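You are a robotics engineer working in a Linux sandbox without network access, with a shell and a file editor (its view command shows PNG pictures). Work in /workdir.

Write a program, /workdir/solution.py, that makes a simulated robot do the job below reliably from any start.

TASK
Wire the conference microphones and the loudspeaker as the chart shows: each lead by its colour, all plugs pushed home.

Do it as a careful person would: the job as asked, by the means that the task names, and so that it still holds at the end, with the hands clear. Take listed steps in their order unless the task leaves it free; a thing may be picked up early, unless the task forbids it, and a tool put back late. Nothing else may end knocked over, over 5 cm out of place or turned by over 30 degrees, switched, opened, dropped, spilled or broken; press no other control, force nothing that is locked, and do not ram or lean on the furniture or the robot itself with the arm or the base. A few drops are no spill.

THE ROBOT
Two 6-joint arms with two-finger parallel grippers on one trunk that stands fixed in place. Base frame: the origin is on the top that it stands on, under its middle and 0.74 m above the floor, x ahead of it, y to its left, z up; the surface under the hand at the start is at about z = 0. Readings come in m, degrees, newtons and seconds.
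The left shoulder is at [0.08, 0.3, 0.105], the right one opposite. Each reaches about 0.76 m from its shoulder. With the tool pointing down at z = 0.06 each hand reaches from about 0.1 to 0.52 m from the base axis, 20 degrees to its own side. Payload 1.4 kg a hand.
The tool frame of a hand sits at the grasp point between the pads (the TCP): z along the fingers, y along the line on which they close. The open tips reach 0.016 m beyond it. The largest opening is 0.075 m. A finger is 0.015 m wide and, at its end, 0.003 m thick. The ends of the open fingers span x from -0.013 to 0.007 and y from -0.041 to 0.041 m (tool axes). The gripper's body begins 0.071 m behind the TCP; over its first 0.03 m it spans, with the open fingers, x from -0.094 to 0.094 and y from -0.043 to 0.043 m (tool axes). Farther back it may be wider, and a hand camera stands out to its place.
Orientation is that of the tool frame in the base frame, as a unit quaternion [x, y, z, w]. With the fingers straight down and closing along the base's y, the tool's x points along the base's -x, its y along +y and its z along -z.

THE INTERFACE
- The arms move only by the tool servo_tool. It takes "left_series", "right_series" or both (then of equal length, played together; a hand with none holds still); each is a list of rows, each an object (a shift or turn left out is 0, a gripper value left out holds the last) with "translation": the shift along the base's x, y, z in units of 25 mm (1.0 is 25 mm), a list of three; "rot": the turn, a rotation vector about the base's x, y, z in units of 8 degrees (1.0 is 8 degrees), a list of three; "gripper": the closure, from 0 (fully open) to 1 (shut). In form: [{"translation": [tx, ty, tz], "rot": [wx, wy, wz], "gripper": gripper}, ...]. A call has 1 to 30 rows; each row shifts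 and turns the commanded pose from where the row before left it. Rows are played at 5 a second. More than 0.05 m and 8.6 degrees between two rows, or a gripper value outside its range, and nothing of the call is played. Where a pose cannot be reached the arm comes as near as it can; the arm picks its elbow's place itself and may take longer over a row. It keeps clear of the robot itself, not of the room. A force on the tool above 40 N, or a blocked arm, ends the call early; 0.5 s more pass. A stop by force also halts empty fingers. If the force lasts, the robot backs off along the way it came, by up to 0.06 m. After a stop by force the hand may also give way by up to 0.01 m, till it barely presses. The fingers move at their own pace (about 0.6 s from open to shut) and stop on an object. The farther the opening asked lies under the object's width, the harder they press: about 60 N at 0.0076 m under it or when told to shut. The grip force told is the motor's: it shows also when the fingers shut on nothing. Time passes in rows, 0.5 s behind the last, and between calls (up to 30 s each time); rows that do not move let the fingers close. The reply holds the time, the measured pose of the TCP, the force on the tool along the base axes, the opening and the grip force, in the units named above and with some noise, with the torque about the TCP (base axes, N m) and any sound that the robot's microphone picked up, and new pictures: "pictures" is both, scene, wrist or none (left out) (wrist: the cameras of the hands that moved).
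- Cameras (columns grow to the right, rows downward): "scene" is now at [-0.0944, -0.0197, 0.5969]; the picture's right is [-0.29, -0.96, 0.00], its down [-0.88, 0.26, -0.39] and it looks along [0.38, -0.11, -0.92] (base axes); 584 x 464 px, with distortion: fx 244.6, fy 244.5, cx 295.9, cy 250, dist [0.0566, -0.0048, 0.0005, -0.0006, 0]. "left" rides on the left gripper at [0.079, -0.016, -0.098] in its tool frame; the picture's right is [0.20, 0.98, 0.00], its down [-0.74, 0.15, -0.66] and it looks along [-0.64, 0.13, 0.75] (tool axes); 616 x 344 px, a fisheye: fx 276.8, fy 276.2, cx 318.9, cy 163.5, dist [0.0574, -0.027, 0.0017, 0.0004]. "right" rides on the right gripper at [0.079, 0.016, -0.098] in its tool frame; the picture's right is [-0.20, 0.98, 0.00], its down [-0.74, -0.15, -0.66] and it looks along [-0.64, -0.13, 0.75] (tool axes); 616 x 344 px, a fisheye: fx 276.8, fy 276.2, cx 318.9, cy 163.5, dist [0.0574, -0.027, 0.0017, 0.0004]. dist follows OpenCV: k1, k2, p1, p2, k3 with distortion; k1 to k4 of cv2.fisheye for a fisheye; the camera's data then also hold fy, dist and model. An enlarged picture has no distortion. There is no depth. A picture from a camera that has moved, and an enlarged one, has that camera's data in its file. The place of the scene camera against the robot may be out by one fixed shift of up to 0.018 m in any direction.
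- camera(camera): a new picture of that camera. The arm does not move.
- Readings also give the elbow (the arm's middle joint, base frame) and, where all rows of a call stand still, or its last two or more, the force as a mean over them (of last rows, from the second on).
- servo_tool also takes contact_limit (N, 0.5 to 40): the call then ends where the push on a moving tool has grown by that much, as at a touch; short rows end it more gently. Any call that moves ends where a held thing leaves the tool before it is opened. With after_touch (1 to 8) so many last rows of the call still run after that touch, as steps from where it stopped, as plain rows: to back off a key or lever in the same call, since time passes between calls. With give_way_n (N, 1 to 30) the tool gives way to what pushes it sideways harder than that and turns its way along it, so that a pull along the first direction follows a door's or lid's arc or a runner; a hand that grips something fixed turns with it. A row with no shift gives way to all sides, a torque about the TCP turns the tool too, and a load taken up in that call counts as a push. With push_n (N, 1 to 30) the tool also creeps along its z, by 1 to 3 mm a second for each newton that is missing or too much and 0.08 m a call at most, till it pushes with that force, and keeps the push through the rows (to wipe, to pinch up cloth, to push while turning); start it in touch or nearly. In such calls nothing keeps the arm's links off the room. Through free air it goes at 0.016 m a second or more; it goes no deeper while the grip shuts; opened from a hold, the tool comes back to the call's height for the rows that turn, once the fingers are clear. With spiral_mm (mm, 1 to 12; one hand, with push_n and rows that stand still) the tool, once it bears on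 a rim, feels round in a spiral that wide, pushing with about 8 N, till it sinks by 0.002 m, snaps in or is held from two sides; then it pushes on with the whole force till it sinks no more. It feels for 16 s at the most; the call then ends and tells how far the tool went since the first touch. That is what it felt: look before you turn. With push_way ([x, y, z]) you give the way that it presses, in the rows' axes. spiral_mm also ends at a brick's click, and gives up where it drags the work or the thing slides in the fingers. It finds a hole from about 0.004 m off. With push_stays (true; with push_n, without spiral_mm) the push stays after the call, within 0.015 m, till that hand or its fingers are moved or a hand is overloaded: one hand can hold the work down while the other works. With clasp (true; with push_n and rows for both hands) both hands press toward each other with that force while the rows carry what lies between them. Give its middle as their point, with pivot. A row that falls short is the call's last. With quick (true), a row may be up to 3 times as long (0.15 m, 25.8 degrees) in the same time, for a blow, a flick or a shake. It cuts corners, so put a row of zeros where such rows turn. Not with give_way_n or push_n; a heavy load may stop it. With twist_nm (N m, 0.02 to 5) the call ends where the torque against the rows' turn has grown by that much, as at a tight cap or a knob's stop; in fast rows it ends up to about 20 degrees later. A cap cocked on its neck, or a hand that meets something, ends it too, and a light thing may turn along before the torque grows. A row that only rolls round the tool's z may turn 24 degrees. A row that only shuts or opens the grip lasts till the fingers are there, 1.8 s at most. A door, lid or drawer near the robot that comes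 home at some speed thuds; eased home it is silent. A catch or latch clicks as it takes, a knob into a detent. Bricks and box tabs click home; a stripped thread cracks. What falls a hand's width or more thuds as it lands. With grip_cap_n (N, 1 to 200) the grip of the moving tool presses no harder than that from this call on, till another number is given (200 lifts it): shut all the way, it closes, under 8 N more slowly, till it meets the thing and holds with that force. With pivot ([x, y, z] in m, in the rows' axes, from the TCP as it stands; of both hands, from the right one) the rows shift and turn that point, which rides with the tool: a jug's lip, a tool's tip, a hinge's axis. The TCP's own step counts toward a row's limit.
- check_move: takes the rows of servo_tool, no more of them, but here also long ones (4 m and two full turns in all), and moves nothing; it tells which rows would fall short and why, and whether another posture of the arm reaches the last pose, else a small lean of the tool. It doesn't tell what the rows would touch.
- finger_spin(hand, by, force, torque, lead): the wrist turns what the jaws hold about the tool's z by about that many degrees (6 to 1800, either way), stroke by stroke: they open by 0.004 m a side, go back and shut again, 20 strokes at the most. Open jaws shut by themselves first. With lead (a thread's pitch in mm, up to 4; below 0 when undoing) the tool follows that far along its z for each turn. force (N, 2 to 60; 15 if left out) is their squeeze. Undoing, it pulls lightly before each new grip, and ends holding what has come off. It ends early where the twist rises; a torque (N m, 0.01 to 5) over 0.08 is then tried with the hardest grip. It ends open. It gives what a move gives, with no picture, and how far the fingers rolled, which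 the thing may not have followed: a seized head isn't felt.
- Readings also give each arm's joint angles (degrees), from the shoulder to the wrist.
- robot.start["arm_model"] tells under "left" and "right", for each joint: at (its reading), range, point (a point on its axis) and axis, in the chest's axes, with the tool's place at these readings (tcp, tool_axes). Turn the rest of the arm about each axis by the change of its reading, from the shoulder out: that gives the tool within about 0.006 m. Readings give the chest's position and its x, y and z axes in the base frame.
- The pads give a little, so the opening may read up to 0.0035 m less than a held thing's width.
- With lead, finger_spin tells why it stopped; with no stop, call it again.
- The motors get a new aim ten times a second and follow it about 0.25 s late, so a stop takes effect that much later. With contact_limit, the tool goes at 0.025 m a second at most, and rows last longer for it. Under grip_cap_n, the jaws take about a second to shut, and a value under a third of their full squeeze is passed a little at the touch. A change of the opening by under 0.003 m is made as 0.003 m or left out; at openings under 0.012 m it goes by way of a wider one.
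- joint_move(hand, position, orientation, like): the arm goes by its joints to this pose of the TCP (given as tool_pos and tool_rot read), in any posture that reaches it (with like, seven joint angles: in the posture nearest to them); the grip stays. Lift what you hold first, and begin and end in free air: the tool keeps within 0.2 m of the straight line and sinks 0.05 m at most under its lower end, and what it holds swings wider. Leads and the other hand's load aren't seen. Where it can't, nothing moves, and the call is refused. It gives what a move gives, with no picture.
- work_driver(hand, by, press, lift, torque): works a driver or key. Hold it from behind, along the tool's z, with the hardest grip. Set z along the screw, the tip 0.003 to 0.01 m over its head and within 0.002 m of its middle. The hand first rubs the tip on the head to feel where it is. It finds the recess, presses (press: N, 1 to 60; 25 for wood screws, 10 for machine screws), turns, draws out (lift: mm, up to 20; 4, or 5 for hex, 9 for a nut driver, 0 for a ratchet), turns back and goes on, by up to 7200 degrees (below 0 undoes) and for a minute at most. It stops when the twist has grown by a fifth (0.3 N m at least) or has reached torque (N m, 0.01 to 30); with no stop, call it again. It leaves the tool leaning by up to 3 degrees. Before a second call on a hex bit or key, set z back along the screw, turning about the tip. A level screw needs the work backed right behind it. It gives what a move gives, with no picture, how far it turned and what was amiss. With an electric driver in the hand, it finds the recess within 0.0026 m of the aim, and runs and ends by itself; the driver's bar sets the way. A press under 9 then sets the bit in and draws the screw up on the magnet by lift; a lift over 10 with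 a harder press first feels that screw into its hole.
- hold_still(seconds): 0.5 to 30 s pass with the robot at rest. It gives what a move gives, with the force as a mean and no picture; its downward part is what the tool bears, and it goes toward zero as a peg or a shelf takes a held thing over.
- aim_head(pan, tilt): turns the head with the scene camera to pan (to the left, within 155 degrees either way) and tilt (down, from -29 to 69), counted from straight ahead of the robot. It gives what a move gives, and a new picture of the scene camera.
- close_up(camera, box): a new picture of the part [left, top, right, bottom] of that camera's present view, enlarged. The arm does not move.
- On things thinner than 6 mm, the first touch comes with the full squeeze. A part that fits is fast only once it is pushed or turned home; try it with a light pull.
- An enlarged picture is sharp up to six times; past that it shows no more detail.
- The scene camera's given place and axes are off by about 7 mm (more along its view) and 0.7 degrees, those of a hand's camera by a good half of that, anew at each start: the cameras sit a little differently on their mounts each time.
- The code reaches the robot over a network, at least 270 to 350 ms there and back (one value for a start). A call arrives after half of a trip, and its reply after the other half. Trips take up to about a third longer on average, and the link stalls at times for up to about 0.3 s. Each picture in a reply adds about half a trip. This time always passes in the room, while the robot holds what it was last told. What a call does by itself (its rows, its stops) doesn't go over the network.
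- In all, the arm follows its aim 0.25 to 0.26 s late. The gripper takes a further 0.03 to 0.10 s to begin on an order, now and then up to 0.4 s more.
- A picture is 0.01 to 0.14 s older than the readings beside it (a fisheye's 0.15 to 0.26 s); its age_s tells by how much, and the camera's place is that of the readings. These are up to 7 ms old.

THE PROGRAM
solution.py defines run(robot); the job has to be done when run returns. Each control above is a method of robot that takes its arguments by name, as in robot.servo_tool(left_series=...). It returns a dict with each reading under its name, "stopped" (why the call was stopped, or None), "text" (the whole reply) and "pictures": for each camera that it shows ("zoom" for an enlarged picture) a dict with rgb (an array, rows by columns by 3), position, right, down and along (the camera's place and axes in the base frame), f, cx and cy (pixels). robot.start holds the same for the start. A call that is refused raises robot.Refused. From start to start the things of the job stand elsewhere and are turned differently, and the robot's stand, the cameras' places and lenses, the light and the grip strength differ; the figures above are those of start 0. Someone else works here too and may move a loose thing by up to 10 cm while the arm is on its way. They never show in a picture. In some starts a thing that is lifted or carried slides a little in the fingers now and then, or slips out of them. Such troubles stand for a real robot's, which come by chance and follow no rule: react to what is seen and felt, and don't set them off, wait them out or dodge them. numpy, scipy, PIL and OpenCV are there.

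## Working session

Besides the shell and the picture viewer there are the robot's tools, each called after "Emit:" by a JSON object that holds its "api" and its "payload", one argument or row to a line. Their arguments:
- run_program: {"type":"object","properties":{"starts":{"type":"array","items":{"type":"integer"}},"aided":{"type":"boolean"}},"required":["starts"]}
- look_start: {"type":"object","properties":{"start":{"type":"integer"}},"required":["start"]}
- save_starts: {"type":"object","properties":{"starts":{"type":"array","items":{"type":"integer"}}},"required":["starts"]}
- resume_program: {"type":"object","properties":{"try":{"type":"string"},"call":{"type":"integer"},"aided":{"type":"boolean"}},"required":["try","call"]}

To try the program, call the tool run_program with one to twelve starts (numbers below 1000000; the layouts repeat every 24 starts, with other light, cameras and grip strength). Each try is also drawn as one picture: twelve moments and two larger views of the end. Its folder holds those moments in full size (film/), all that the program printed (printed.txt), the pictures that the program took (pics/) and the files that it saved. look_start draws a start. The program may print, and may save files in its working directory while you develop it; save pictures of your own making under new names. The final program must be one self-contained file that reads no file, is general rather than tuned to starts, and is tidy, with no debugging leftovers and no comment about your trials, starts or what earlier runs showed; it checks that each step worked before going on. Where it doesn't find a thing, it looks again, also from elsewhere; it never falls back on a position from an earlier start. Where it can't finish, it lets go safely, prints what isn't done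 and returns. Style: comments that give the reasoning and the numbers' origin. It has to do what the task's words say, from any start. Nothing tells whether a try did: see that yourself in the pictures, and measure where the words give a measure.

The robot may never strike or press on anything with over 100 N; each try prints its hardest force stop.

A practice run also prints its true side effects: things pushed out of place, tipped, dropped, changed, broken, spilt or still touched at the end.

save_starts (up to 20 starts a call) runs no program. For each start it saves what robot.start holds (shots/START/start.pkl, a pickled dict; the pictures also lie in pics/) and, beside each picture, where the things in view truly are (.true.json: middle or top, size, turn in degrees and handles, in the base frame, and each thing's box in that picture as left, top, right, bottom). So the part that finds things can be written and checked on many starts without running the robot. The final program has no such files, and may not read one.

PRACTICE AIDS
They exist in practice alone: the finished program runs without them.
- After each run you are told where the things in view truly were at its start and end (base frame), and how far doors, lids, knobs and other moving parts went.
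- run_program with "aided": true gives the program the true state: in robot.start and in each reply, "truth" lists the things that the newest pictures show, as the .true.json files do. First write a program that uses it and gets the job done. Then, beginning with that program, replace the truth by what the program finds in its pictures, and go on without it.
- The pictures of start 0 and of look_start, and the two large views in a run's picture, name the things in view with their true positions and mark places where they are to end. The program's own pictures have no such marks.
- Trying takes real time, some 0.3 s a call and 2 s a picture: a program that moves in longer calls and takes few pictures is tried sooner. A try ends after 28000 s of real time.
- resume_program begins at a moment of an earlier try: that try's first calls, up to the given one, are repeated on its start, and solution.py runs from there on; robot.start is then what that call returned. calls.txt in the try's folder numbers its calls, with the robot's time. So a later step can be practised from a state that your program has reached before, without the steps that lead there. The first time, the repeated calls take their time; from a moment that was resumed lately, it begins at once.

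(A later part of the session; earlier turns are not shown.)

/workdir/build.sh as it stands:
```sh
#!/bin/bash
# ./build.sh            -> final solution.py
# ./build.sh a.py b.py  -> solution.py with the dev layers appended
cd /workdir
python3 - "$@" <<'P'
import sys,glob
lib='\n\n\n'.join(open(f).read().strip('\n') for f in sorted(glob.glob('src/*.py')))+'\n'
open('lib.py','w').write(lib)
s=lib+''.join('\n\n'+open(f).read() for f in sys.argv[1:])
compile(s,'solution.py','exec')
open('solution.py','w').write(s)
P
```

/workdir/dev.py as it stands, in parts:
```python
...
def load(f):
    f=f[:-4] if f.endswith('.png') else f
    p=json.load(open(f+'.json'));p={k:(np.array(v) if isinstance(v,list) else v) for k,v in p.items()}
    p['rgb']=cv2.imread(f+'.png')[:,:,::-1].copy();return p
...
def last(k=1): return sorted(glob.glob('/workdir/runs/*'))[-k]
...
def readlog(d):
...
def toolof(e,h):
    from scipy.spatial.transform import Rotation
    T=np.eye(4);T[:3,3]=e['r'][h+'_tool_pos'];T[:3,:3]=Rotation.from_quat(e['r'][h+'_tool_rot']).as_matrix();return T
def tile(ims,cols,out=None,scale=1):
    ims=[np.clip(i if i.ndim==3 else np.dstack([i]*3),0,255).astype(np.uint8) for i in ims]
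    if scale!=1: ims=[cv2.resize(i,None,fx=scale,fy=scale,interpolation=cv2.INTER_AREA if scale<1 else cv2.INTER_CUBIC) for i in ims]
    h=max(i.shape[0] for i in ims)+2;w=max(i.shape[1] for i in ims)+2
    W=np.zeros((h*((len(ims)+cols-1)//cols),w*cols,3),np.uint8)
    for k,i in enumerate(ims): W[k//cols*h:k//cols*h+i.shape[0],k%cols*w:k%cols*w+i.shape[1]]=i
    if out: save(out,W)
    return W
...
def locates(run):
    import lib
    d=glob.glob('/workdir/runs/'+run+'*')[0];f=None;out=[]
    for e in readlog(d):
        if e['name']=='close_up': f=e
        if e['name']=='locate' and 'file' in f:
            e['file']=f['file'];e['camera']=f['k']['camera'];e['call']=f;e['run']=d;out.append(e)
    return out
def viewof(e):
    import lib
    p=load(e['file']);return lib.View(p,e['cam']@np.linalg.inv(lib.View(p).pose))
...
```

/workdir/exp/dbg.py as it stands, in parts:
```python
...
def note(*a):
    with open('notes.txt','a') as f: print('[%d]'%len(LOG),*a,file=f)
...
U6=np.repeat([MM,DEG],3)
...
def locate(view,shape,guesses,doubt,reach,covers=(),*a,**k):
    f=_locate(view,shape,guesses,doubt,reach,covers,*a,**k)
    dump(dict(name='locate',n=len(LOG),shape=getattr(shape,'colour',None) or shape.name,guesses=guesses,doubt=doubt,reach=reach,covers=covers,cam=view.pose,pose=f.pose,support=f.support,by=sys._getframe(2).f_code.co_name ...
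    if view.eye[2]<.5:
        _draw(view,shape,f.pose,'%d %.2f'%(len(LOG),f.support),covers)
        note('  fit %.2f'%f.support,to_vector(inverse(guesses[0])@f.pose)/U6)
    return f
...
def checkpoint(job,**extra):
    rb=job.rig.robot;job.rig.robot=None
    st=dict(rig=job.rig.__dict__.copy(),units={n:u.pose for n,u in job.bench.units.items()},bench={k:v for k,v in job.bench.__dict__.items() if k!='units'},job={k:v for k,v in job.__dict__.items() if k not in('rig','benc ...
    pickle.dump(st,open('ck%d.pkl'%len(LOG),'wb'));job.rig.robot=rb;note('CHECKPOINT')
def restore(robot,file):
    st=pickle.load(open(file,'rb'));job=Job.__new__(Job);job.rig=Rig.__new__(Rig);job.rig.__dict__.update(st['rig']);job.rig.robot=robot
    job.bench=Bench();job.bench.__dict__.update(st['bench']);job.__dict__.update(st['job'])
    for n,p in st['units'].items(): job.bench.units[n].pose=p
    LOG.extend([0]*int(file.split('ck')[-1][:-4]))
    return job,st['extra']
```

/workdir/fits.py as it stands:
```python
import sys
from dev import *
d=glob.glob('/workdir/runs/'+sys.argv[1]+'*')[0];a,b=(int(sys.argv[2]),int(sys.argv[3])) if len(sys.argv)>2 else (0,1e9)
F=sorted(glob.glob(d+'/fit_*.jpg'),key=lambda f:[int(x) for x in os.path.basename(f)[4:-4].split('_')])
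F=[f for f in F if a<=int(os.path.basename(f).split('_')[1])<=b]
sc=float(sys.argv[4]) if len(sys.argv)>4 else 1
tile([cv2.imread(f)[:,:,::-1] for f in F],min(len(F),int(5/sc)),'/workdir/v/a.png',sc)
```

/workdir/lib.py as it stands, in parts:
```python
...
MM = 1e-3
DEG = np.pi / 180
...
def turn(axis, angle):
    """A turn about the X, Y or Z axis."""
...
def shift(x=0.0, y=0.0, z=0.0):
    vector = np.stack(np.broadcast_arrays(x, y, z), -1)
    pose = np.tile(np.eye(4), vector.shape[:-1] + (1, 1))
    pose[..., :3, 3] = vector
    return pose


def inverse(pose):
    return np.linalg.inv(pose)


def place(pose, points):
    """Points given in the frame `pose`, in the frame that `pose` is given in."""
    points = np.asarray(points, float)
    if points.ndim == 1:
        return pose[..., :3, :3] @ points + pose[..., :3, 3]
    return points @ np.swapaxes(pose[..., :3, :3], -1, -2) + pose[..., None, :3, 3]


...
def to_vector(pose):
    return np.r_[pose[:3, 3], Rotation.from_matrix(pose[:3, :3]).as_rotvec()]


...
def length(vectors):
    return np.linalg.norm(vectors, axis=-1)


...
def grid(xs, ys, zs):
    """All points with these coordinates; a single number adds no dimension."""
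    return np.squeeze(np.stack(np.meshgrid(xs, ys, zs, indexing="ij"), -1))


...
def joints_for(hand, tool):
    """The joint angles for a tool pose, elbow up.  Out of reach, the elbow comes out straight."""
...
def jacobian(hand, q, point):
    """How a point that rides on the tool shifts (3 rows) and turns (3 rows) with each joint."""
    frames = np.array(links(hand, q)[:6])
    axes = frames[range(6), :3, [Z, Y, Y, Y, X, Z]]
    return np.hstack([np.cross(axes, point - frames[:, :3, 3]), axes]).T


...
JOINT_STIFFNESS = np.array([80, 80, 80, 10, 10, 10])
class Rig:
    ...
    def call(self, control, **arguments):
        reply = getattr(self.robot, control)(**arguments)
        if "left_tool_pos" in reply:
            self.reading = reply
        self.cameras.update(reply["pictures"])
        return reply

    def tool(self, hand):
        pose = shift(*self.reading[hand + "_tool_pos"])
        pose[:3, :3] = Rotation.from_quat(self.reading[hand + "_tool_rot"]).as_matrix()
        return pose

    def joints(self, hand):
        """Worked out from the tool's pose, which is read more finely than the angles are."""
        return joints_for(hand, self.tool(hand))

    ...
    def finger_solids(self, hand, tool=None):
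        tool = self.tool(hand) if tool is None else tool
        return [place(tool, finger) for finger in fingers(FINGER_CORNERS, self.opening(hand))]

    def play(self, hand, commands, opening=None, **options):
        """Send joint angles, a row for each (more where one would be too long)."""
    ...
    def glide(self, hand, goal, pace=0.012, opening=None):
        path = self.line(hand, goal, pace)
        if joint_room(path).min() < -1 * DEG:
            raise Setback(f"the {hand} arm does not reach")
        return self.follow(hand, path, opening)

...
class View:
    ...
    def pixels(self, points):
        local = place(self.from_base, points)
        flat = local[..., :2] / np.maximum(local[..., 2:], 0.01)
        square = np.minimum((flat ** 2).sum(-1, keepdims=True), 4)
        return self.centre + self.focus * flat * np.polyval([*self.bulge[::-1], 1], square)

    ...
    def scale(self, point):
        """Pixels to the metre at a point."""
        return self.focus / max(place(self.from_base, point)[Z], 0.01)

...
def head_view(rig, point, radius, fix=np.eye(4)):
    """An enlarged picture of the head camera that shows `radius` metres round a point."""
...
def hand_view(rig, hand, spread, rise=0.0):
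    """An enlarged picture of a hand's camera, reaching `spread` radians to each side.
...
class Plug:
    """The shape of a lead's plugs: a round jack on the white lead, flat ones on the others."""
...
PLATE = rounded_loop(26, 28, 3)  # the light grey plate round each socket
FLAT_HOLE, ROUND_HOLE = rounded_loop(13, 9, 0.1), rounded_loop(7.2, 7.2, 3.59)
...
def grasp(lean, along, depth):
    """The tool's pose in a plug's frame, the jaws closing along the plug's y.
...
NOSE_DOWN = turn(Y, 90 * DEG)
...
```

View /workdir/v/a.png

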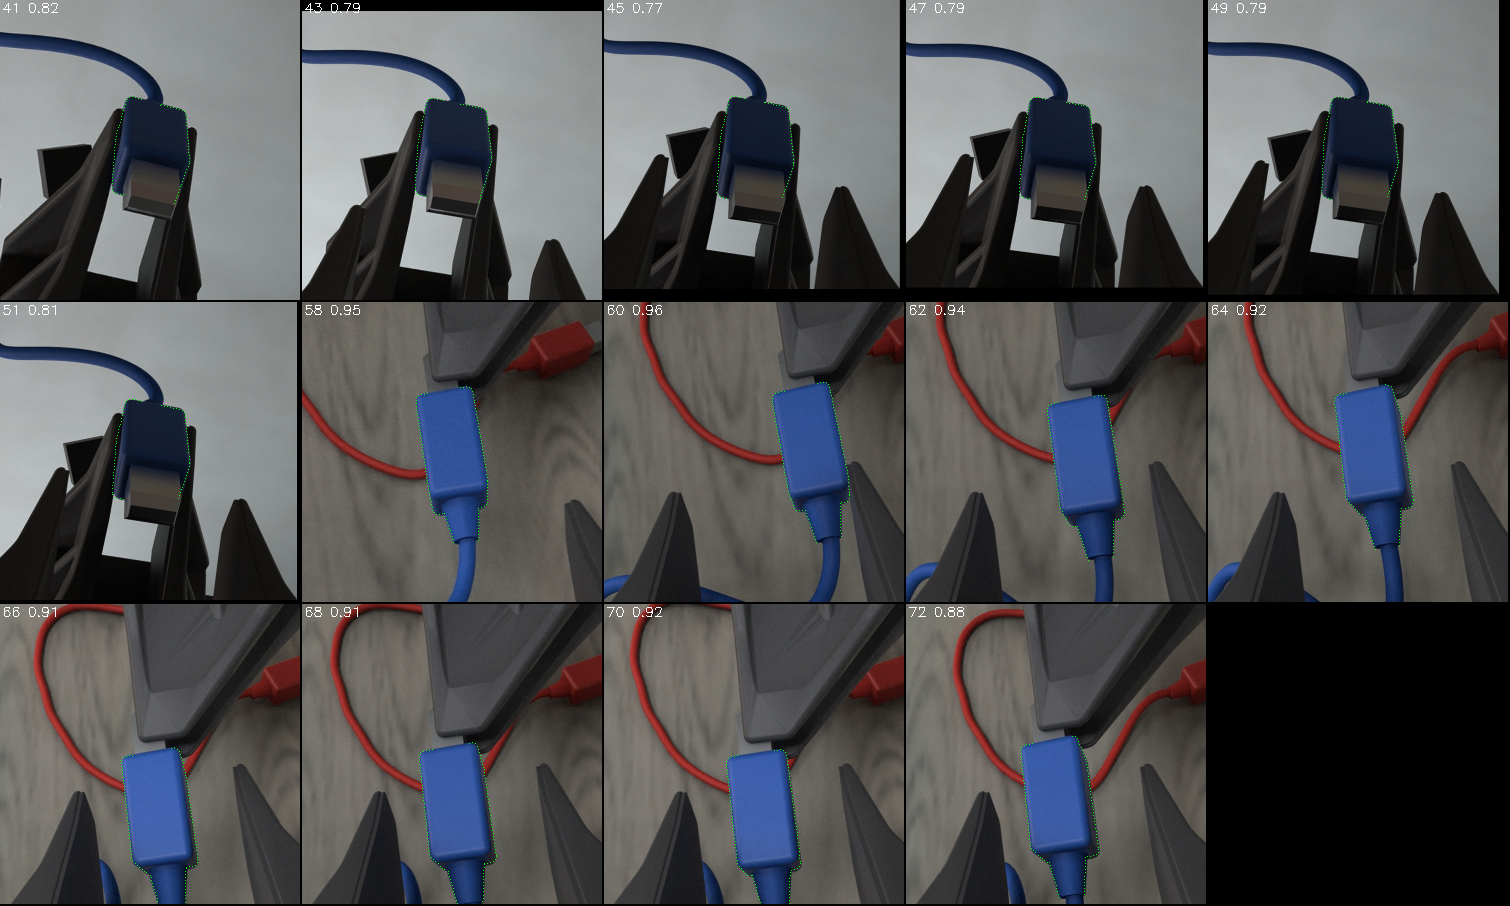

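View /workdir/v/b.png

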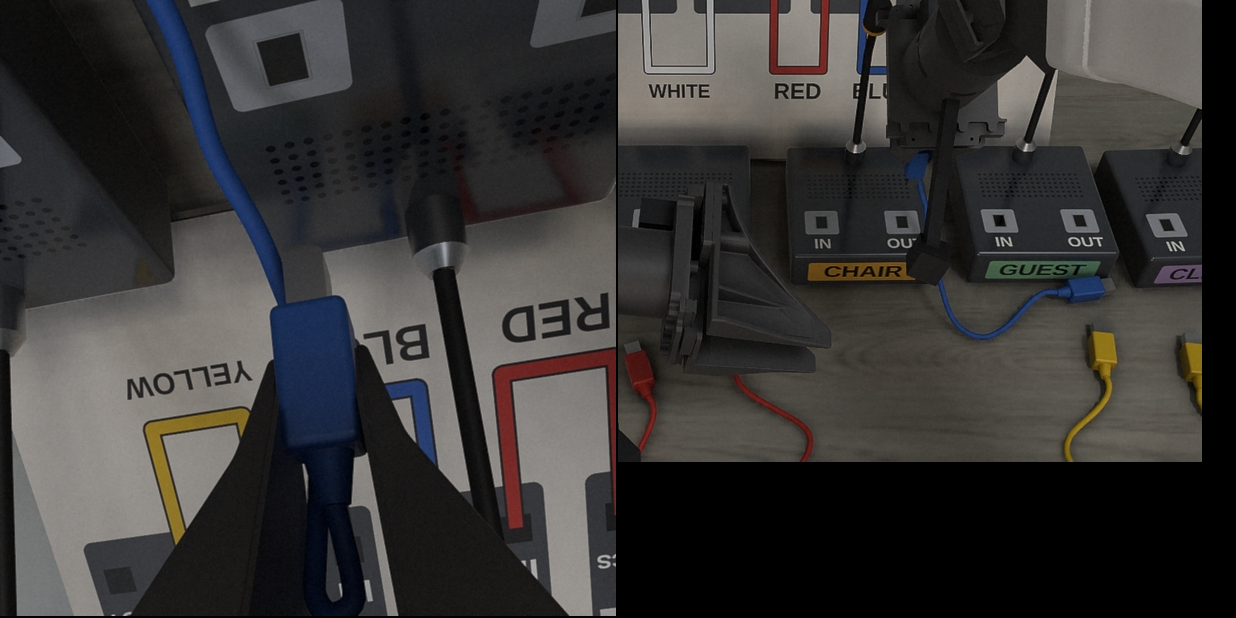

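View /workdir/runs/018_start3/film.png

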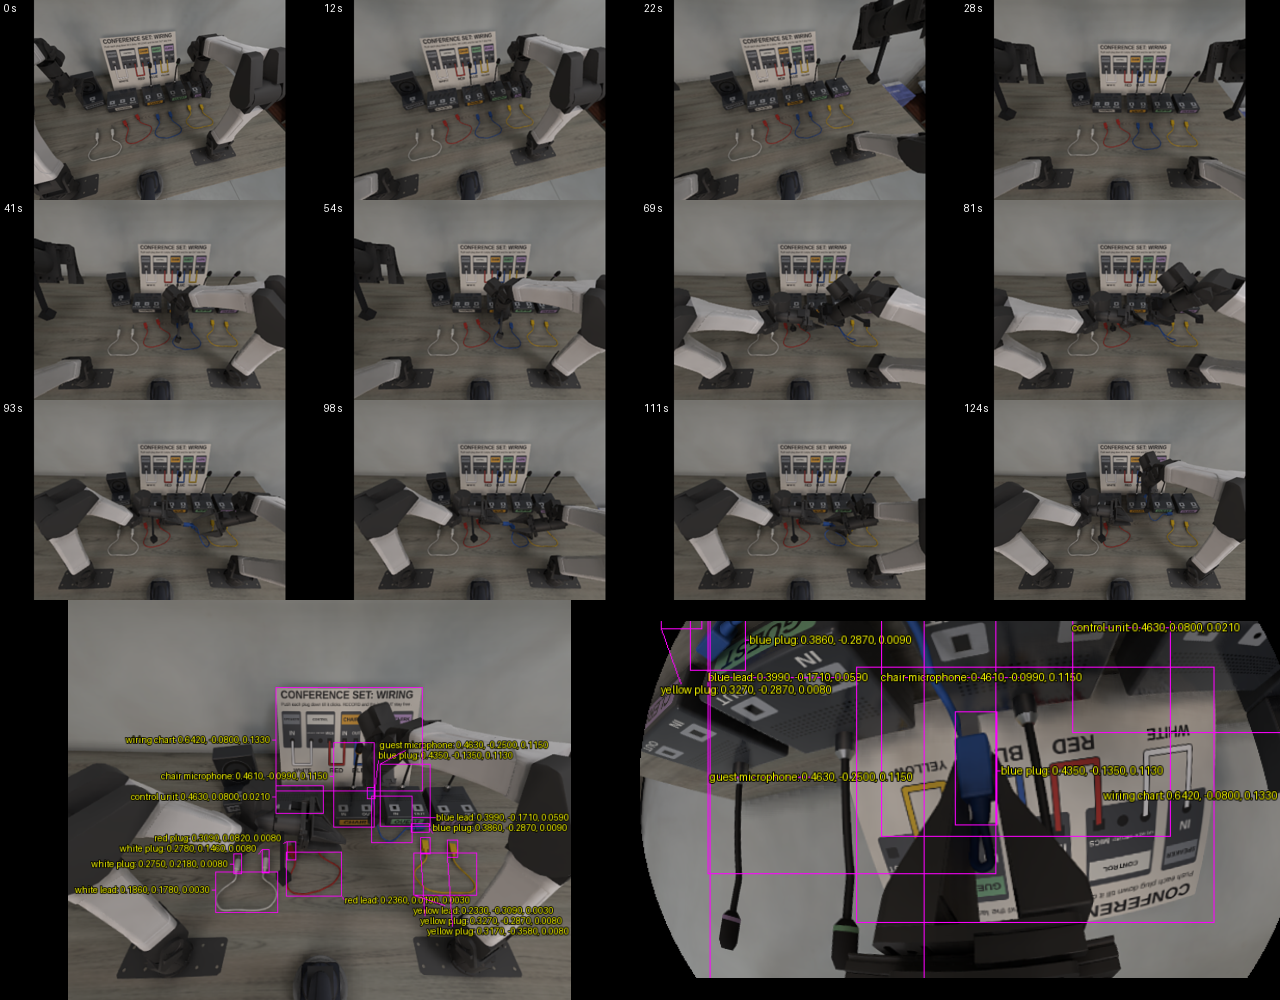

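```bash
cd /workdir && cat > exp/e9.py <<'E'
def look2(job,hand,plug,unit,guess,reach):
    rig=job.rig
    view=hand_view(rig,hand,.45,.15);tool=rig.tool(hand)
    covers=rig.finger_solids(hand)
    fp=locate(view,plug,(tool@job.held[hand])[None],(3,1,3,1,4,1),4*MM,covers,tool)
    job.held[hand]=inverse(tool)@fp.pose
    fu=locate(view,unit,guess[None],(20,20,20,4,4,4),reach,covers+[place(fp.pose,plug.body),place(fp.pose,plug.nose)])
    return fu.pose,fp.pose
def run(robot):
    job,_=restore(robot,'/workdir/runs/018_start3/ck76.pkl');rig=job.rig
    plug=Plug('blue');unit=job.bench.units['CHAIR'];U=unit.pose;hand='right'
    IN=NOSE_DOWN@turn(X,-90*DEG)
    U,P=look2(job,hand,plug,unit,U,.025)
    for h in (.02,.008,.004,.004):
        S=U@shift(y=-.034)
        rig.glide(hand,S@shift(z=plug.tip+h)@IN@inverse(job.held[hand]))
        U,P=look2(job,hand,plug,unit,U,.006);S=U@shift(y=-.034)
        note('tip',to_vector(inverse(S)@P@shift(x=plug.tip)@inverse(IN))/U6)
    checkpoint(job,U=U)
    r=rig.call('servo_tool',right_series=[{}]*10,push_n=25,spiral_mm=4,push_way=[0,0,-1])
    note(r['text'])
    U,P=look2(job,hand,plug,unit,U,.006);S=U@shift(y=-.034)
    note('tip',to_vector(inverse(S)@P@shift(x=plug.tip)@inverse(IN))/U6)
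    head_view(rig,S[:3,3],.1)
E
./build.sh exp/dbg.py exp/e9.py; tail -4 runs/018_start3/calls.txt
```

```text
75 117.3 s servo_tool
76 123.1 s servo_tool
77 123.4 s close_up
78 123.8 s close_up
```

Emit:
{"api": "resume_program", "payload": {
  "try": "018_start3",
  "call": 76
}}

```text
start 3: the program ran to its end; ended at 151 s after 12 calls; force stops 0; side effects: conf blue a is still touched; conf blue lead is still touched; picture: runs/019_start3/film.png
truly, at the start (base frame, m): white lead middle [0.186, 0.178, 0.003]; white plug middle [0.275, 0.218, 0.008], turned -87.0 degrees; white plug middle [0.278, 0.146, 0.008], turned -87.0 degrees; red lead middle [0.236, 0.019, 0.003]; red plug middle [0.309, 0.082, 0.008], turned -71.0 degrees; red plug middle [0.332, 0.014, 0.008], turned -71.0 degrees; blue lead middle [0.218, -0.132, 0.003]; blue plug middle [0.308, -0.095, 0.008], turned -90.0 degrees; blue plug middle [0.308, -0.167, 0.008], turned -90.0 degrees; yellow lead middle [0.233, -0.309, 0.003]; yellow plug middle [0.327, -0.286, 0.008], turned -99.0 degrees; yellow plug middle [0.317, -0.358, 0.008], turned -98.0 degrees; loudspeaker middle [0.518, 0.249, 0.076], turned -79.0 degrees; guest microphone middle [0.463, -0.25, 0.115], turned -90.0 degrees; clerk microphone middle [0.46, -0.389, 0.115], turned -88.0 degrees; control unit middle [0.463, 0.08, 0.021], turned -90.0 degrees
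truly, at the end (base frame, m): white lead middle [0.186, 0.178, 0.003]; white plug middle [0.275, 0.218, 0.008], turned -87.0 degrees; white plug middle [0.278, 0.146, 0.008], turned -87.0 degrees; red lead middle [0.236, 0.019, 0.003]; red plug middle [0.309, 0.082, 0.008], turned -71.0 degrees; red plug middle [0.332, 0.014, 0.008], turned -71.0 degrees; blue lead middle [0.4, -0.173, 0.048]; blue plug middle [0.433, -0.134, 0.059], turned 0.0 degrees; blue plug middle [0.387, -0.291, 0.01], turned -169.0 degrees; yellow lead middle [0.233, -0.309, 0.003]; yellow plug middle [0.327, -0.287, 0.008], turned -98.0 degrees; yellow plug middle [0.317, -0.358, 0.008], turned -98.0 degrees; chair microphone middle [0.461, -0.099, 0.115], turned -90.0 degrees; guest microphone middle [0.463, -0.25, 0.115], turned -90.0 degrees; wiring chart middle [0.642, -0.08, 0.133], turned -90.0 degrees; control unit middle [0.463, 0.08, 0.021], turned -90.0 degrees
```

```bash
cd /workdir && cat runs/019_start3/notes.txt; python3 fits.py 019 0 200
```

```text
[77]   fit 0.82 [-0.6 -0.5  1.1  1.3  0.5 -3.3]
[77]   fit 0.96 [-5.4  1.6 -3.6  0.2  1.8 -0.8]
[79]   fit 0.83 [-1.1  2.6  0.7 -1.7 -0.2  2.2]
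[79]   fit 0.86 [-0.1  0.8  0.2  0.3 -0.2  0.4]
[79] tip [-3.2 -1.2 22.9 -0.   2.1  0.9]
[81]   fit 0.89 [ 0.9 -2.1 -0.6  1.2  0.5 -1.3]
[81]   fit 0.82 [ 1.8 -1.3  0.  -0.1 -0.1 -0.4]
[81] tip [ 3.6 -0.4  6.1 -0.7 -1.4 -0.9]
[83]   fit 0.90 [ 0.  -0.  -0.1  0.7  0.1 -0.3]
[83]   fit 0.84 [-1.   1.4  0.1 -0.  -0.   0.1]
[83] tip [ 2.5 -1.5  6.6  0.1 -0.7 -0.9]
[85]   fit 0.90 [-0.2  0.4  0.1  0.3 -0.   1.1]
[85]   fit 0.84 [-0.3  0.1 -0.2  0.   0.1  0.1]
[85] tip [-1.1  1.   5.8  0.2  0.9 -0.1]
[85] CHECKPOINT
[86] EXTRA stopped in row 10 (right hand): it sank and bears again, or is held from two sides; the commanded pose is now the measured one {'the right tool went since the first touch': [0.0023, -0.0017, -0.0091], 'stopped in row 10 (right hand)': 'it sank and bears again, or is held from two sides; the commanded pose is now the measured one'}
[86] t: 150.0
left_tool_pos: [0.2445, -0.0335, 0.1388]
left_tool_rot: [0.06, 0.754, -0.652, 0.054]
left_force: [0.8, -0.4, 0.3]
left_mean force: [-1.09, 0.21, 0.02]
left_wrist_torque: [-0.02, -0.01, 0.0]
left_opening: 0.0364
left_finger_force: 0.1
left_joint angles: [36.8, 3.6, 0.0, 146.1, -46.1, 37.7, 69.9]
left_elbow: [0.089, 0.2778, 0.3691]
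right_tool_pos: [0.4319, -0.1379, 0.0639]
right_tool_rot: [0.013, 0.95, 0.017, 0.312]
right_force: [-1.9, -0.2, 0.2]
right_mean force: [-1.21, -0.26, 9.67]
right_wrist_torque: [-0.12, 0.02, 0.05]
right_opening: 0.014
right_finger_force: 54.7
right_joint angles: [26.9, 9.9, 0.0, 112.3, 23.9, 104.2, 24.0]
right_elbow: [0.119, -0.27, 0.3648]
right joints allow a turn about the tool's z of: [90.0, -150.0]
the right tool went since the first touch: [0.0023, -0.0017, -0.0091]
chest position: [0.0001, -0.0, 0.1052]
chest axes: [[1.0, 0.0, 0.0], [0.0, 1.0, 0.0], [0.0, 0.0, 1.0]]
head pan, tilt: [0.1, 50.0]
stopped in row 10 (right hand): it sank and bears again, or is held from two sides; the commanded pose is now the measured one
[87]   fit 0.77 [-0.  -0.3 -0.   0.1  0.1  0.7]
[87]   fit 0.81 [ 2.1 -1.2 -0.9  0.   0.  -0.2]
[87] tip [ 3.9 -0.6 -8.   1.  -4.6 -0.7]
```

```bash
cd /workdir && python3 - <<'E'
from dev import *
L=[e for e in readlog(last()) if e['name']=='close_up'][-3:]
tile([load(e['file'])['rgb']*1.4 for e in L],3,'v/b.png',.85)
E
```

```text
(no output)
```

View /workdir/v/b.png

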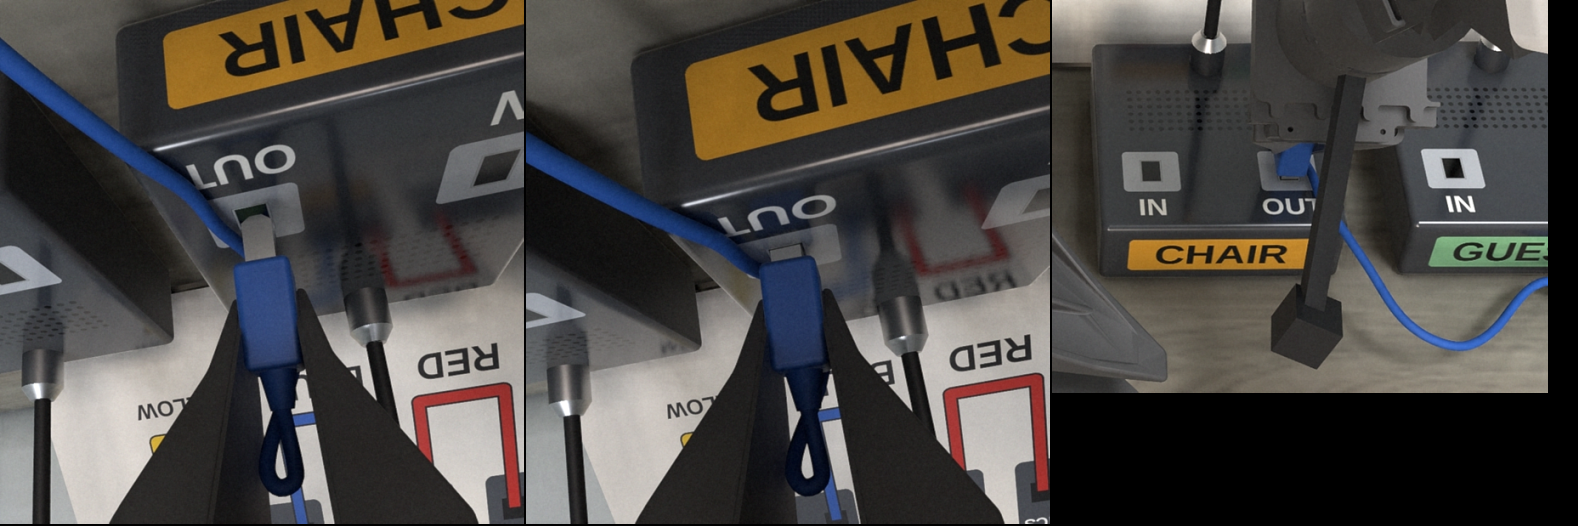

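```bash
cd /workdir && python3 - <<'E'
s=open('exp/e9.py').read()
s=s[:s.index('def run')]+'''
def press(rig,hand,point,F,q=None):
    q=rig.joints(hand) if q is None else q
    tau=jacobian(hand,q,point).T@np.r_[F,0,0,0]
    goal=q+tau/JOINT_STIFFNESS
    return rig.play(hand,list(np.linspace(rig.told[hand],goal,3)[1:])+[goal]*3)
def run(robot):
    job,ex=restore(robot,'/workdir/runs/019_start3/ck85.pkl');rig=job.rig
    plug=Plug('blue');unit=job.bench.units['CHAIR'];U=ex['U'];hand='right'
    IN=NOSE_DOWN@turn(X,-90*DEG)
    S=U@shift(y=-.034)
    rig.glide(hand,S@shift(z=plug.tip-.003)@IN@inverse(job.held[hand]),.003)
    for F in (0,5,10,15,20,25,30,35,0,-5,-10,0):
        P=rig.tool(hand)@job.held[hand]
        r=press(rig,hand,place(P,[plug.tip,0,0]),-F*S[:3,2])
        U,P=look2(job,hand,plug,unit,U,.006);S=U@shift(y=-.034)
        note(F,'tip',to_vector(inverse(S)@P@shift(x=plug.tip)@inverse(IN))/U6,rig.tool(hand)[:3,3]*1e3,r.get('right_mean force'))
    head_view(rig,S[:3,3],.1)
'''
open('exp/e10.py','w').write(s)
E
./build.sh exp/dbg.py exp/e10.py
```

```text
(no output)
```

Emit:
{"api": "resume_program", "payload": {
  "try": "019_start3",
  "call": 85
}}

```text
start 3: the program ran to its end; ended at 165 s after 26 calls; force stops 0; side effects: conf blue a is still touched; conf chair is still touched; conf blue lead is still touched; picture: runs/020_start3/film.png
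truly, at the start (base frame, m): white lead middle [0.186, 0.178, 0.003]; white plug middle [0.275, 0.218, 0.008], turned -87.0 degrees; white plug middle [0.278, 0.146, 0.008], turned -87.0 degrees; red lead middle [0.236, 0.019, 0.003]; red plug middle [0.309, 0.082, 0.008], turned -71.0 degrees; red plug middle [0.332, 0.014, 0.008], turned -71.0 degrees; blue lead middle [0.218, -0.132, 0.003]; blue plug middle [0.308, -0.095, 0.008], turned -90.0 degrees; blue plug middle [0.308, -0.167, 0.008], turned -90.0 degrees; yellow lead middle [0.233, -0.309, 0.003]; yellow plug middle [0.327, -0.286, 0.008], turned -99.0 degrees; yellow plug middle [0.317, -0.358, 0.008], turned -98.0 degrees; loudspeaker middle [0.518, 0.249, 0.076], turned -79.0 degrees; guest microphone middle [0.463, -0.25, 0.115], turned -90.0 degrees; clerk microphone middle [0.46, -0.389, 0.115], turned -88.0 degrees; control unit middle [0.463, 0.08, 0.021], turned -90.0 degrees
truly, at the end (base frame, m): white lead middle [0.186, 0.178, 0.003]; white plug middle [0.275, 0.218, 0.008], turned -87.0 degrees; white plug middle [0.278, 0.146, 0.008], turned -87.0 degrees; red lead middle [0.236, 0.019, 0.003]; red plug middle [0.309, 0.082, 0.008], turned -71.0 degrees; red plug middle [0.332, 0.014, 0.008], turned -71.0 degrees; blue lead middle [0.4, -0.173, 0.05]; blue plug middle [0.447, -0.123, 0.082], turned 1.0 degrees; blue plug middle [0.387, -0.296, 0.009], turned -169.0 degrees; yellow lead middle [0.233, -0.309, 0.003]; yellow plug middle [0.327, -0.287, 0.008], turned -98.0 degrees; yellow plug middle [0.317, -0.358, 0.008], turned -98.0 degrees; chair microphone middle [0.461, -0.099, 0.115], turned -90.0 degrees; guest microphone middle [0.463, -0.25, 0.115], turned -90.0 degrees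; wiring chart middle [0.642, -0.08, 0.133], turned -90.0 degrees; control unit middle [0.463, 0.08, 0.021], turned -90.0 degrees
```

```bash
cd /workdir && grep -v "  fit" runs/020_start3/notes.txt
```

```text
[88] 0 tip [-1.6  1.1  1.2  0.  -1.9 -0.2] [ 428.8 -135.8   74.8] [-0.3, -0.56, -0.16]
[90] 5 tip [-1.6  1.1  1.2 -0.1 -2.3 -0.3] [ 428.4 -136.    74.1] [0.21, -0.5, 3.76]
[92] 10 tip [-1.6  1.1  1.2 -0.1 -2.3 -0.3] [ 427.6 -135.7   73.3] [-0.54, -0.34, 8.1]
[94] 15 tip [-1.6  1.1  1.2 -0.1 -2.4 -0.3] [ 425.9 -136.4   72.4] [-1.85, -1.26, 13.09]
[96] 20 tip [-1.7  1.1  1.2 -0.1 -2.1 -0.4] [ 425.3 -136.7   71.3] [-1.33, -1.07, 18.79]
[98] 25 tip [-1.6  1.   1.2 -0.2 -2.3 -0.4] [ 422.8 -138.    65.5] [-1.22, -1.1, 21.59]
[100] 30 tip [-1.6  1.1  1.1 -0.1 -2.1 -0.3] [ 422.4 -138.5   64.8] [-1.11, -1.44, 27.27]
[102] 35 tip [-1.6  1.   1.1 -0.2 -2.  -0.4] [ 422. -139.   64.] [-0.57, -1.03, 31.53]
[104] 0 tip [ 7.5  0.9  7.6  0.5 -9.   0.5] [ 428.9 -135.6   74.4] [-4.17, -1.89, 3.16]
[106] -5 tip [20.8  6.7 19.2  4.  -8.8  2.2] [ 437.  -131.8   80.3] [-1.52, -0.94, -2.31]
[108] -10 tip [ 34.8  12.9  28.4   7.6 -15.6   4. ] [ 448.1 -126.4   89.8] [-3.82, -1.57, -6.73]
[110] 0 tip [ 28.5  12.7  31.4   5.9 -19.    2.5] [ 446.1 -126.    88.3] [-3.07, -1.98, -1.45]
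```

```bash
cd /workdir && cat > t8.py <<'E'
import sys
from dev import *
from lib import *
U0=None
for run in sys.argv[1:]:
  for e in locates(run):
    T=toolof(e['call'],'right')
    if e['shape']=='blue': H=inverse(T)@e['pose'];sp=e['support'];continue
    U0=shift(.434,-.099,.042)
    Tt=U0@inverse(e['pose'])@T
    print(e['n'],'%.2f %.2f'%(e['support'],sp),'true-read',(joints_for('right',Tt)-joints_for('right',T))/DEG,'told-read',(e['call']['told']['right']-joints_for('right',T))/DEG,'held',to_vector(H@turn(X,90*DEG)@grasp(125*DEG,0,.006))/U6)
E
python3 t8.py 019 020; python3 - <<'E'
from dev import *
L=[e for e in readlog(last()) if e['name']=='close_up']
tile([load(L[k]['file'])['rgb'][100:500,100:500]*1.5 for k in (0,7,8)],3,'v/b.png',1.25)
E
```

```text
77 0.96 0.82 true-read [ 1.1 -1.3  1.4 -1.6 -1.3 -0.1] told-read [ 0.2  0.2  0.3 -0.1 -0.4  0. ] held [ 0.4 -0.6  1.4  0.  -3.9 -0.8]
79 0.86 0.83 true-read [ 1.1 -0.9  0.8 -0.9 -1.5 -0.5] told-read [ 0.1  0.3 -0.1  0.   0.3  0.2] held [ 1.7 -0.2 -0.9 -1.1 -1.7 -2.1]
81 0.82 0.89 true-read [ 1.2 -1.   0.9 -1.  -1.4 -0.3] told-read [ 0.1 -0.5  0.3  0.2  0.2 -0.2] held [ 0.7 -0.5  1.  -0.  -3.1 -1.4]
83 0.84 0.90 true-read [ 1.  -1.   0.9 -1.  -1.3 -0.2] told-read [ 0.1  0.2  0.3 -0.1 -0.  -0. ] held [ 0.8 -0.5  1.   0.5 -3.4 -0.8]
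85 0.84 0.90 true-read [ 1.  -1.1  0.9 -1.1 -1.4 -0.3] told-read [-0.1  0.2  0.  -0.1 -0.3 -0.1] held [ 0.8 -0.4  0.7  0.7 -2.4 -0.5]
87 0.81 0.77 true-read [ 1.3 -1.2  1.  -1.  -1.5 -0.2] told-read [-0.4  3.4 -9.9 12.6  2.  -0.3] held [ 0.4 -0.4  0.8  0.8 -1.6 -0.4]
88 0.81 0.88 true-read [ 1.4 -0.9  0.7 -0.7 -2.  -0.8] told-read [-0. -0.  0. -0.  0.  0.] held [ 1.9 -0.4  0.7  0.1 -4.2 -0.3]
90 0.81 0.88 true-read [ 1.4 -1.   0.6 -0.7 -2.1 -0.8] told-read [0.1 1.4 1.1 2.5 0.6 0. ] held [ 2.1 -0.4  0.6  0.3 -4.6 -0.2]
92 0.80 0.86 true-read [ 1.4 -1.   0.6 -0.8 -2.2 -0.9] told-read [ 0.   2.7  2.4  5.   1.2 -0.1] held [ 2.1 -0.4  0.6  0.3 -4.6 -0.2]
94 0.81 0.86 true-read [ 1.4 -1.2  0.7 -1.4 -2.3 -1. ] told-read [ 0.1  4.   3.8  7.   1.9 -0. ] held [ 2.1 -0.3  0.6  0.3 -4.7 -0.2]
96 0.81 0.87 true-read [ 1.4 -1.3  0.8 -1.6 -2.2 -1.1] told-read [ 0.1  5.4  4.9 10.   2.7 -0.1] held [ 2.1 -0.3  0.6  0.3 -4.4 -0.2]
98 0.81 0.87 true-read [ 1.4 -1.8  0.3 -1.6 -2.2 -1.1] told-read [ 0.2  6.4  5.7 12.6  3.3 -0. ] held [ 2.1 -0.3  0.6  0.4 -4.7 -0.2]
100 0.81 0.87 true-read [ 1.3 -2.   0.4 -1.9 -2.1 -1.1] told-read [ 0.2  8.1  7.4 15.   4.  -0.1] held [ 2.1 -0.3  0.6  0.3 -4.5 -0.2]
102 0.81 0.87 true-read [ 1.4 -2.1  0.5 -2.1 -2.1 -1. ] told-read [ 0.2  9.5  8.5 17.6  4.6  0.1] held [ 2.  -0.3  0.6  0.3 -4.4 -0.2]
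104 0.41 0.87 true-read [  2.   -5.3   7.5 -10.1  -4.2   0.9] told-read [ 0.   0.9  0.5  1.1 -0.   0.2] held [ 2.1 -0.3  0.6  0.4 -4.6 -0.1]
106 0.41 0.75 true-read [-0.5 -4.2  4.4 -7.7  1.9  3.8] told-read [-0.1 -1.3 -0.9 -1.7 -0.8  0.1] held [ 2.1 -0.3  0.5  1.2 -4.9  0.8]
108 0.39 0.66 true-read [ -1.4  -7.   10.8 -16.    4.5   6.7] told-read [ 0.  -2.8 -1.7 -5.1 -1.2 -0.1] held [ 2.4 -0.3  0.2  1.7 -5.3  1.8]
110 0.42 0.72 true-read [  1.1 -10.3  15.9 -21.3  -1.1   5.5] told-read [-0.2 -0.1  0.1 -0.5  0.  -0.1] held [ 2.3 -0.3  0.   1.5 -4.4  1.7]
```

View /workdir/v/b.png

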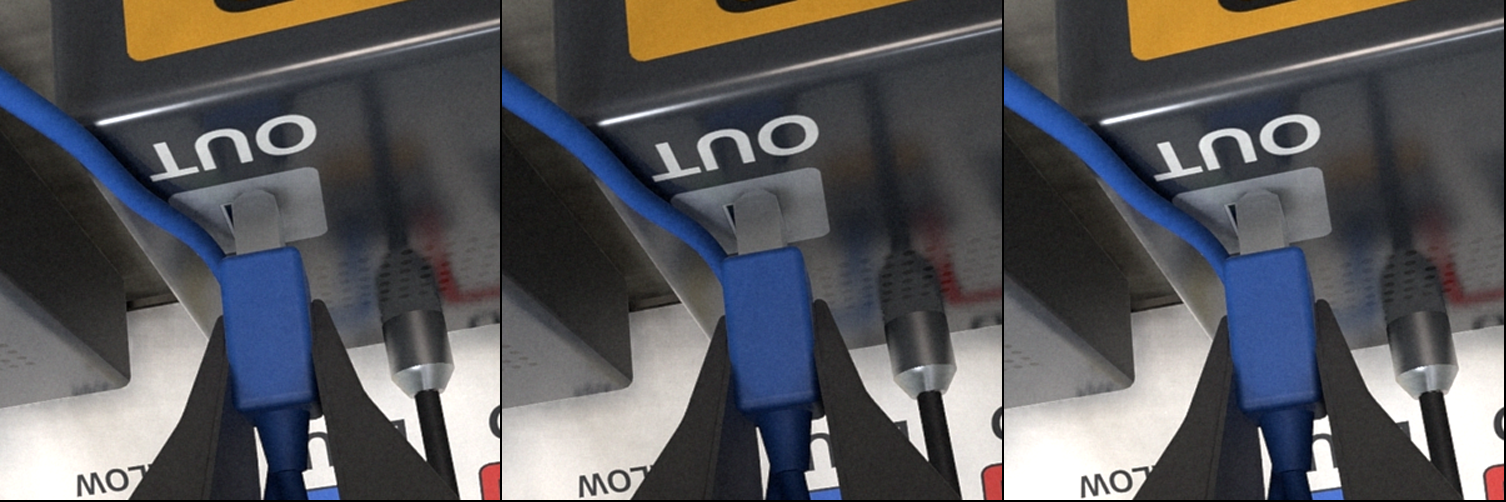

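```bash
cd /workdir && cat > t9.py <<'E'
import sys
from dev import *
from lib import *
def wire(im,v,pose,segs,k,off,col):
    for a,b in segs:
        p=(v.pixels(place(pose,np.array([a,b])))-off+.5)*k-.5
        for t in np.linspace(0,1,int(length(p[1]-p[0])/5)+2):
            cv2.circle(im,tuple(np.rint(p[0]+t*(p[1]-p[0])).astype(int).tolist()),1,col,-1)
def boxsegs(x0,x1,w,h):
    C=grid([x0,x1],[-w/2,w/2],[-h/2,h/2]).reshape(-1,3)*MM
    return [(a,b) for a,b in itertools.combinations(C,2) if (a!=b).sum()==1]
def crop(v,c,half,size,gain):
    p=v.pixels(c);h=half*v.scale(c);k=size/(2*h);off=p-h
    im=cv2.warpAffine(v.rgb,np.array([[k,0,(-off[0]+.5)*k-.5],[0,k,(-off[1]+.5)*k-.5]]),(size,size),flags=cv2.INTER_CUBIC)
    return np.clip(im*gain,0,255).astype(np.uint8),k,off
if __name__=='__main__':
  ims=[]
  for run,n in (('018',51),('019',77),('019',79),('020',88)):
    E=[e for e in locates(run) if e['n']==n];e=E[0];v=viewof(e)
    im,k,off=crop(v,place(e['pose'],[.008,0,0]),.026,740,1.8)
    wire(im,v,e['pose'],boxsegs(14,26,11.7,8),k,off,(255,0,0));wire(im,v,e['pose'],boxsegs(-14,14,17,15),k,off,(0,255,0))
    if len(E)>1:
        for L in (PLATE,FLAT_HOLE): wire(im,v,E[1]['pose']@shift(y=-.034),list(zip(L,np.roll(L,1,0))),k,off,(255,255,0))
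    ims.append(im)
  tile(ims,2,'v/a.png')
E
python3 t9.py; grep -A12 '"blue plug"' shots/3/pics/*scene.true.json | head -40; ls shots/3 shots/3/pics
```

```text
{"time_s": 0.0, "things": [{"name": "white lead", "centre": [0.186, 0.178, 0.003], "corners": [[0.161, 0.118, 0.002], [0.246, 0.145, 0.008], [0.243, 0.216, 0.008], [0.16, 0.239, 0.002]], "top_z": 0.008, "box": [125, 316, 204, 374]}, {"name": "white plug", "centre": [0.275, 0.218, 0.008], "size": [0.015, 0.015, 0.069], "yaw": -87.0, "tilt": 90, "foot_top_z": [0.0, 0.015], "box": [143, 297, 151, 327]}, {"name": "white plug", "centre": [0.278, 0.146, 0.008], "size": [0.015, 0.015, 0.069], "yaw": -87.0, "tilt": 90, "foot_top_z": [0.0, 0.015], "box": [178, 289, 187, 318]}, {"name": "red lead", "centre": [0.236, 0.019, 0.003], "corners": [[0.239, -0.047, 0.002], [0.31, 0.006, 0.008], [0.286, 0.074, 0.008], [0.193, 0.069, 0.002]], "top_z": 0.008, "box": [212, 279, 274, 334]}, {"name": "red plug", "centre": [0.309, 0.082, 0.008], "size": [0.017, 0.015, 0.052], "yaw": -71.0, "tilt": 90, "foot_top_z": [0.0, 0.015], "box": [204, 275, 218, 294]}, {"name": "red plug", "centre": [0.332, 0.014, 0.008], "size": [0.017, 0.015, 0.052], "yaw": -71.0, "tilt": 90, "foot_top_z": [0.0, 0.015], "box": [233, 262, 246, 279]}, {"name": "blue lead", "centre": [0.218, -0.132, 0.003], "corners": [[0.191, -0.19, 0.002], [0.284, -0.167, 0.008], [0.284, -0.095, 0.008], [0.195, -0.071, 0.002]], "top_z": 0.008, "box": [280, 273, 343, 321]}, {"name": "blue plug", "centre": [0.308, -0.095, 0.008], "size": [0.017, 0.015, 0.052], "yaw": -90.0, "tilt": 90, "foot_top_z": [0.0, 0.015], "box": [282, 261, 292, 280]}, {"name": "blue plug", "centre": [0.308, -0.167, 0.008], "size": [0.017, 0.015, 0.052], "yaw": -90.0, "tilt": 90, "foot_top_z": [0.0, 0.015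], "box": [311, 255, 321, 274]}, {"name": "yellow lead", "centre": [0.233, -0.309, 0.003], "corners": [[0.293, -0.354, 0.008], [0.304, -0.283, 0.008], [0.212, -0.251, 0.002], [0.201, -0.373, 0.002]], "top_z": 0.008, "box": [353, 256, 417, 298]}, {"name": "yellow plug", "centre": [0.327, -0.286, 0.008], "size": [0.017, 0.015, 0.052], "yaw": -99.0, "tilt": 90, "foot_top_z": [0.0, 0.015], "box": [355, 241, 365, 258]}, {"name": "yellow plug", "centre": [0.317, -0.358, 0.008], "size": [0.017, 0.015, 0.052], "yaw": -98.0, "tilt": 90, "foot_top_z": [0.0, 0.015], "box": [383, 239, 394, 257]}, {"name": "loudspeaker", "centre": [0.518, 0.249, 0.076], "size": [0.11, 0.13, 0.152], "yaw": -79.0, "tilt": 0, "foot_top_z": [0.0, 0.152], "box": [83, 164, 167, 256]}, {"name": "guest microphone", "centre": [0.463, -0.25, 0.115], "size": [0.12, 0.13, 0.229], "yaw": -90.0, "tilt": 0, "foot_top_z": [0.0, 0.229], "box": [303, 134, 356, 236]}, {"name": "clerk microphone", "centre": [0.46, -0.389, 0.115], "size": [0.12, 0.13, 0.229], "yaw": -88.0, "tilt": 0, "foot_top_z": [0.0, 0.229], "box": [355, 189, 412, 228]}, {"name": "control unit", "centre": [0.463, 0.08, 0.021], "size": [0.17, 0.13, 0.042], "yaw": -90.0, "tilt": 0, "foot_top_z": [0.0, 0.042], "box": [169, 203, 244, 261]}]}
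shots/3:
pics
start.pkl

shots/3/pics:
000_left.json
000_left.png
000_left.true.json
000_right.json
000_right.png
000_right.true.json
000_scene.json
000_scene.png
000_scene.true.json
```

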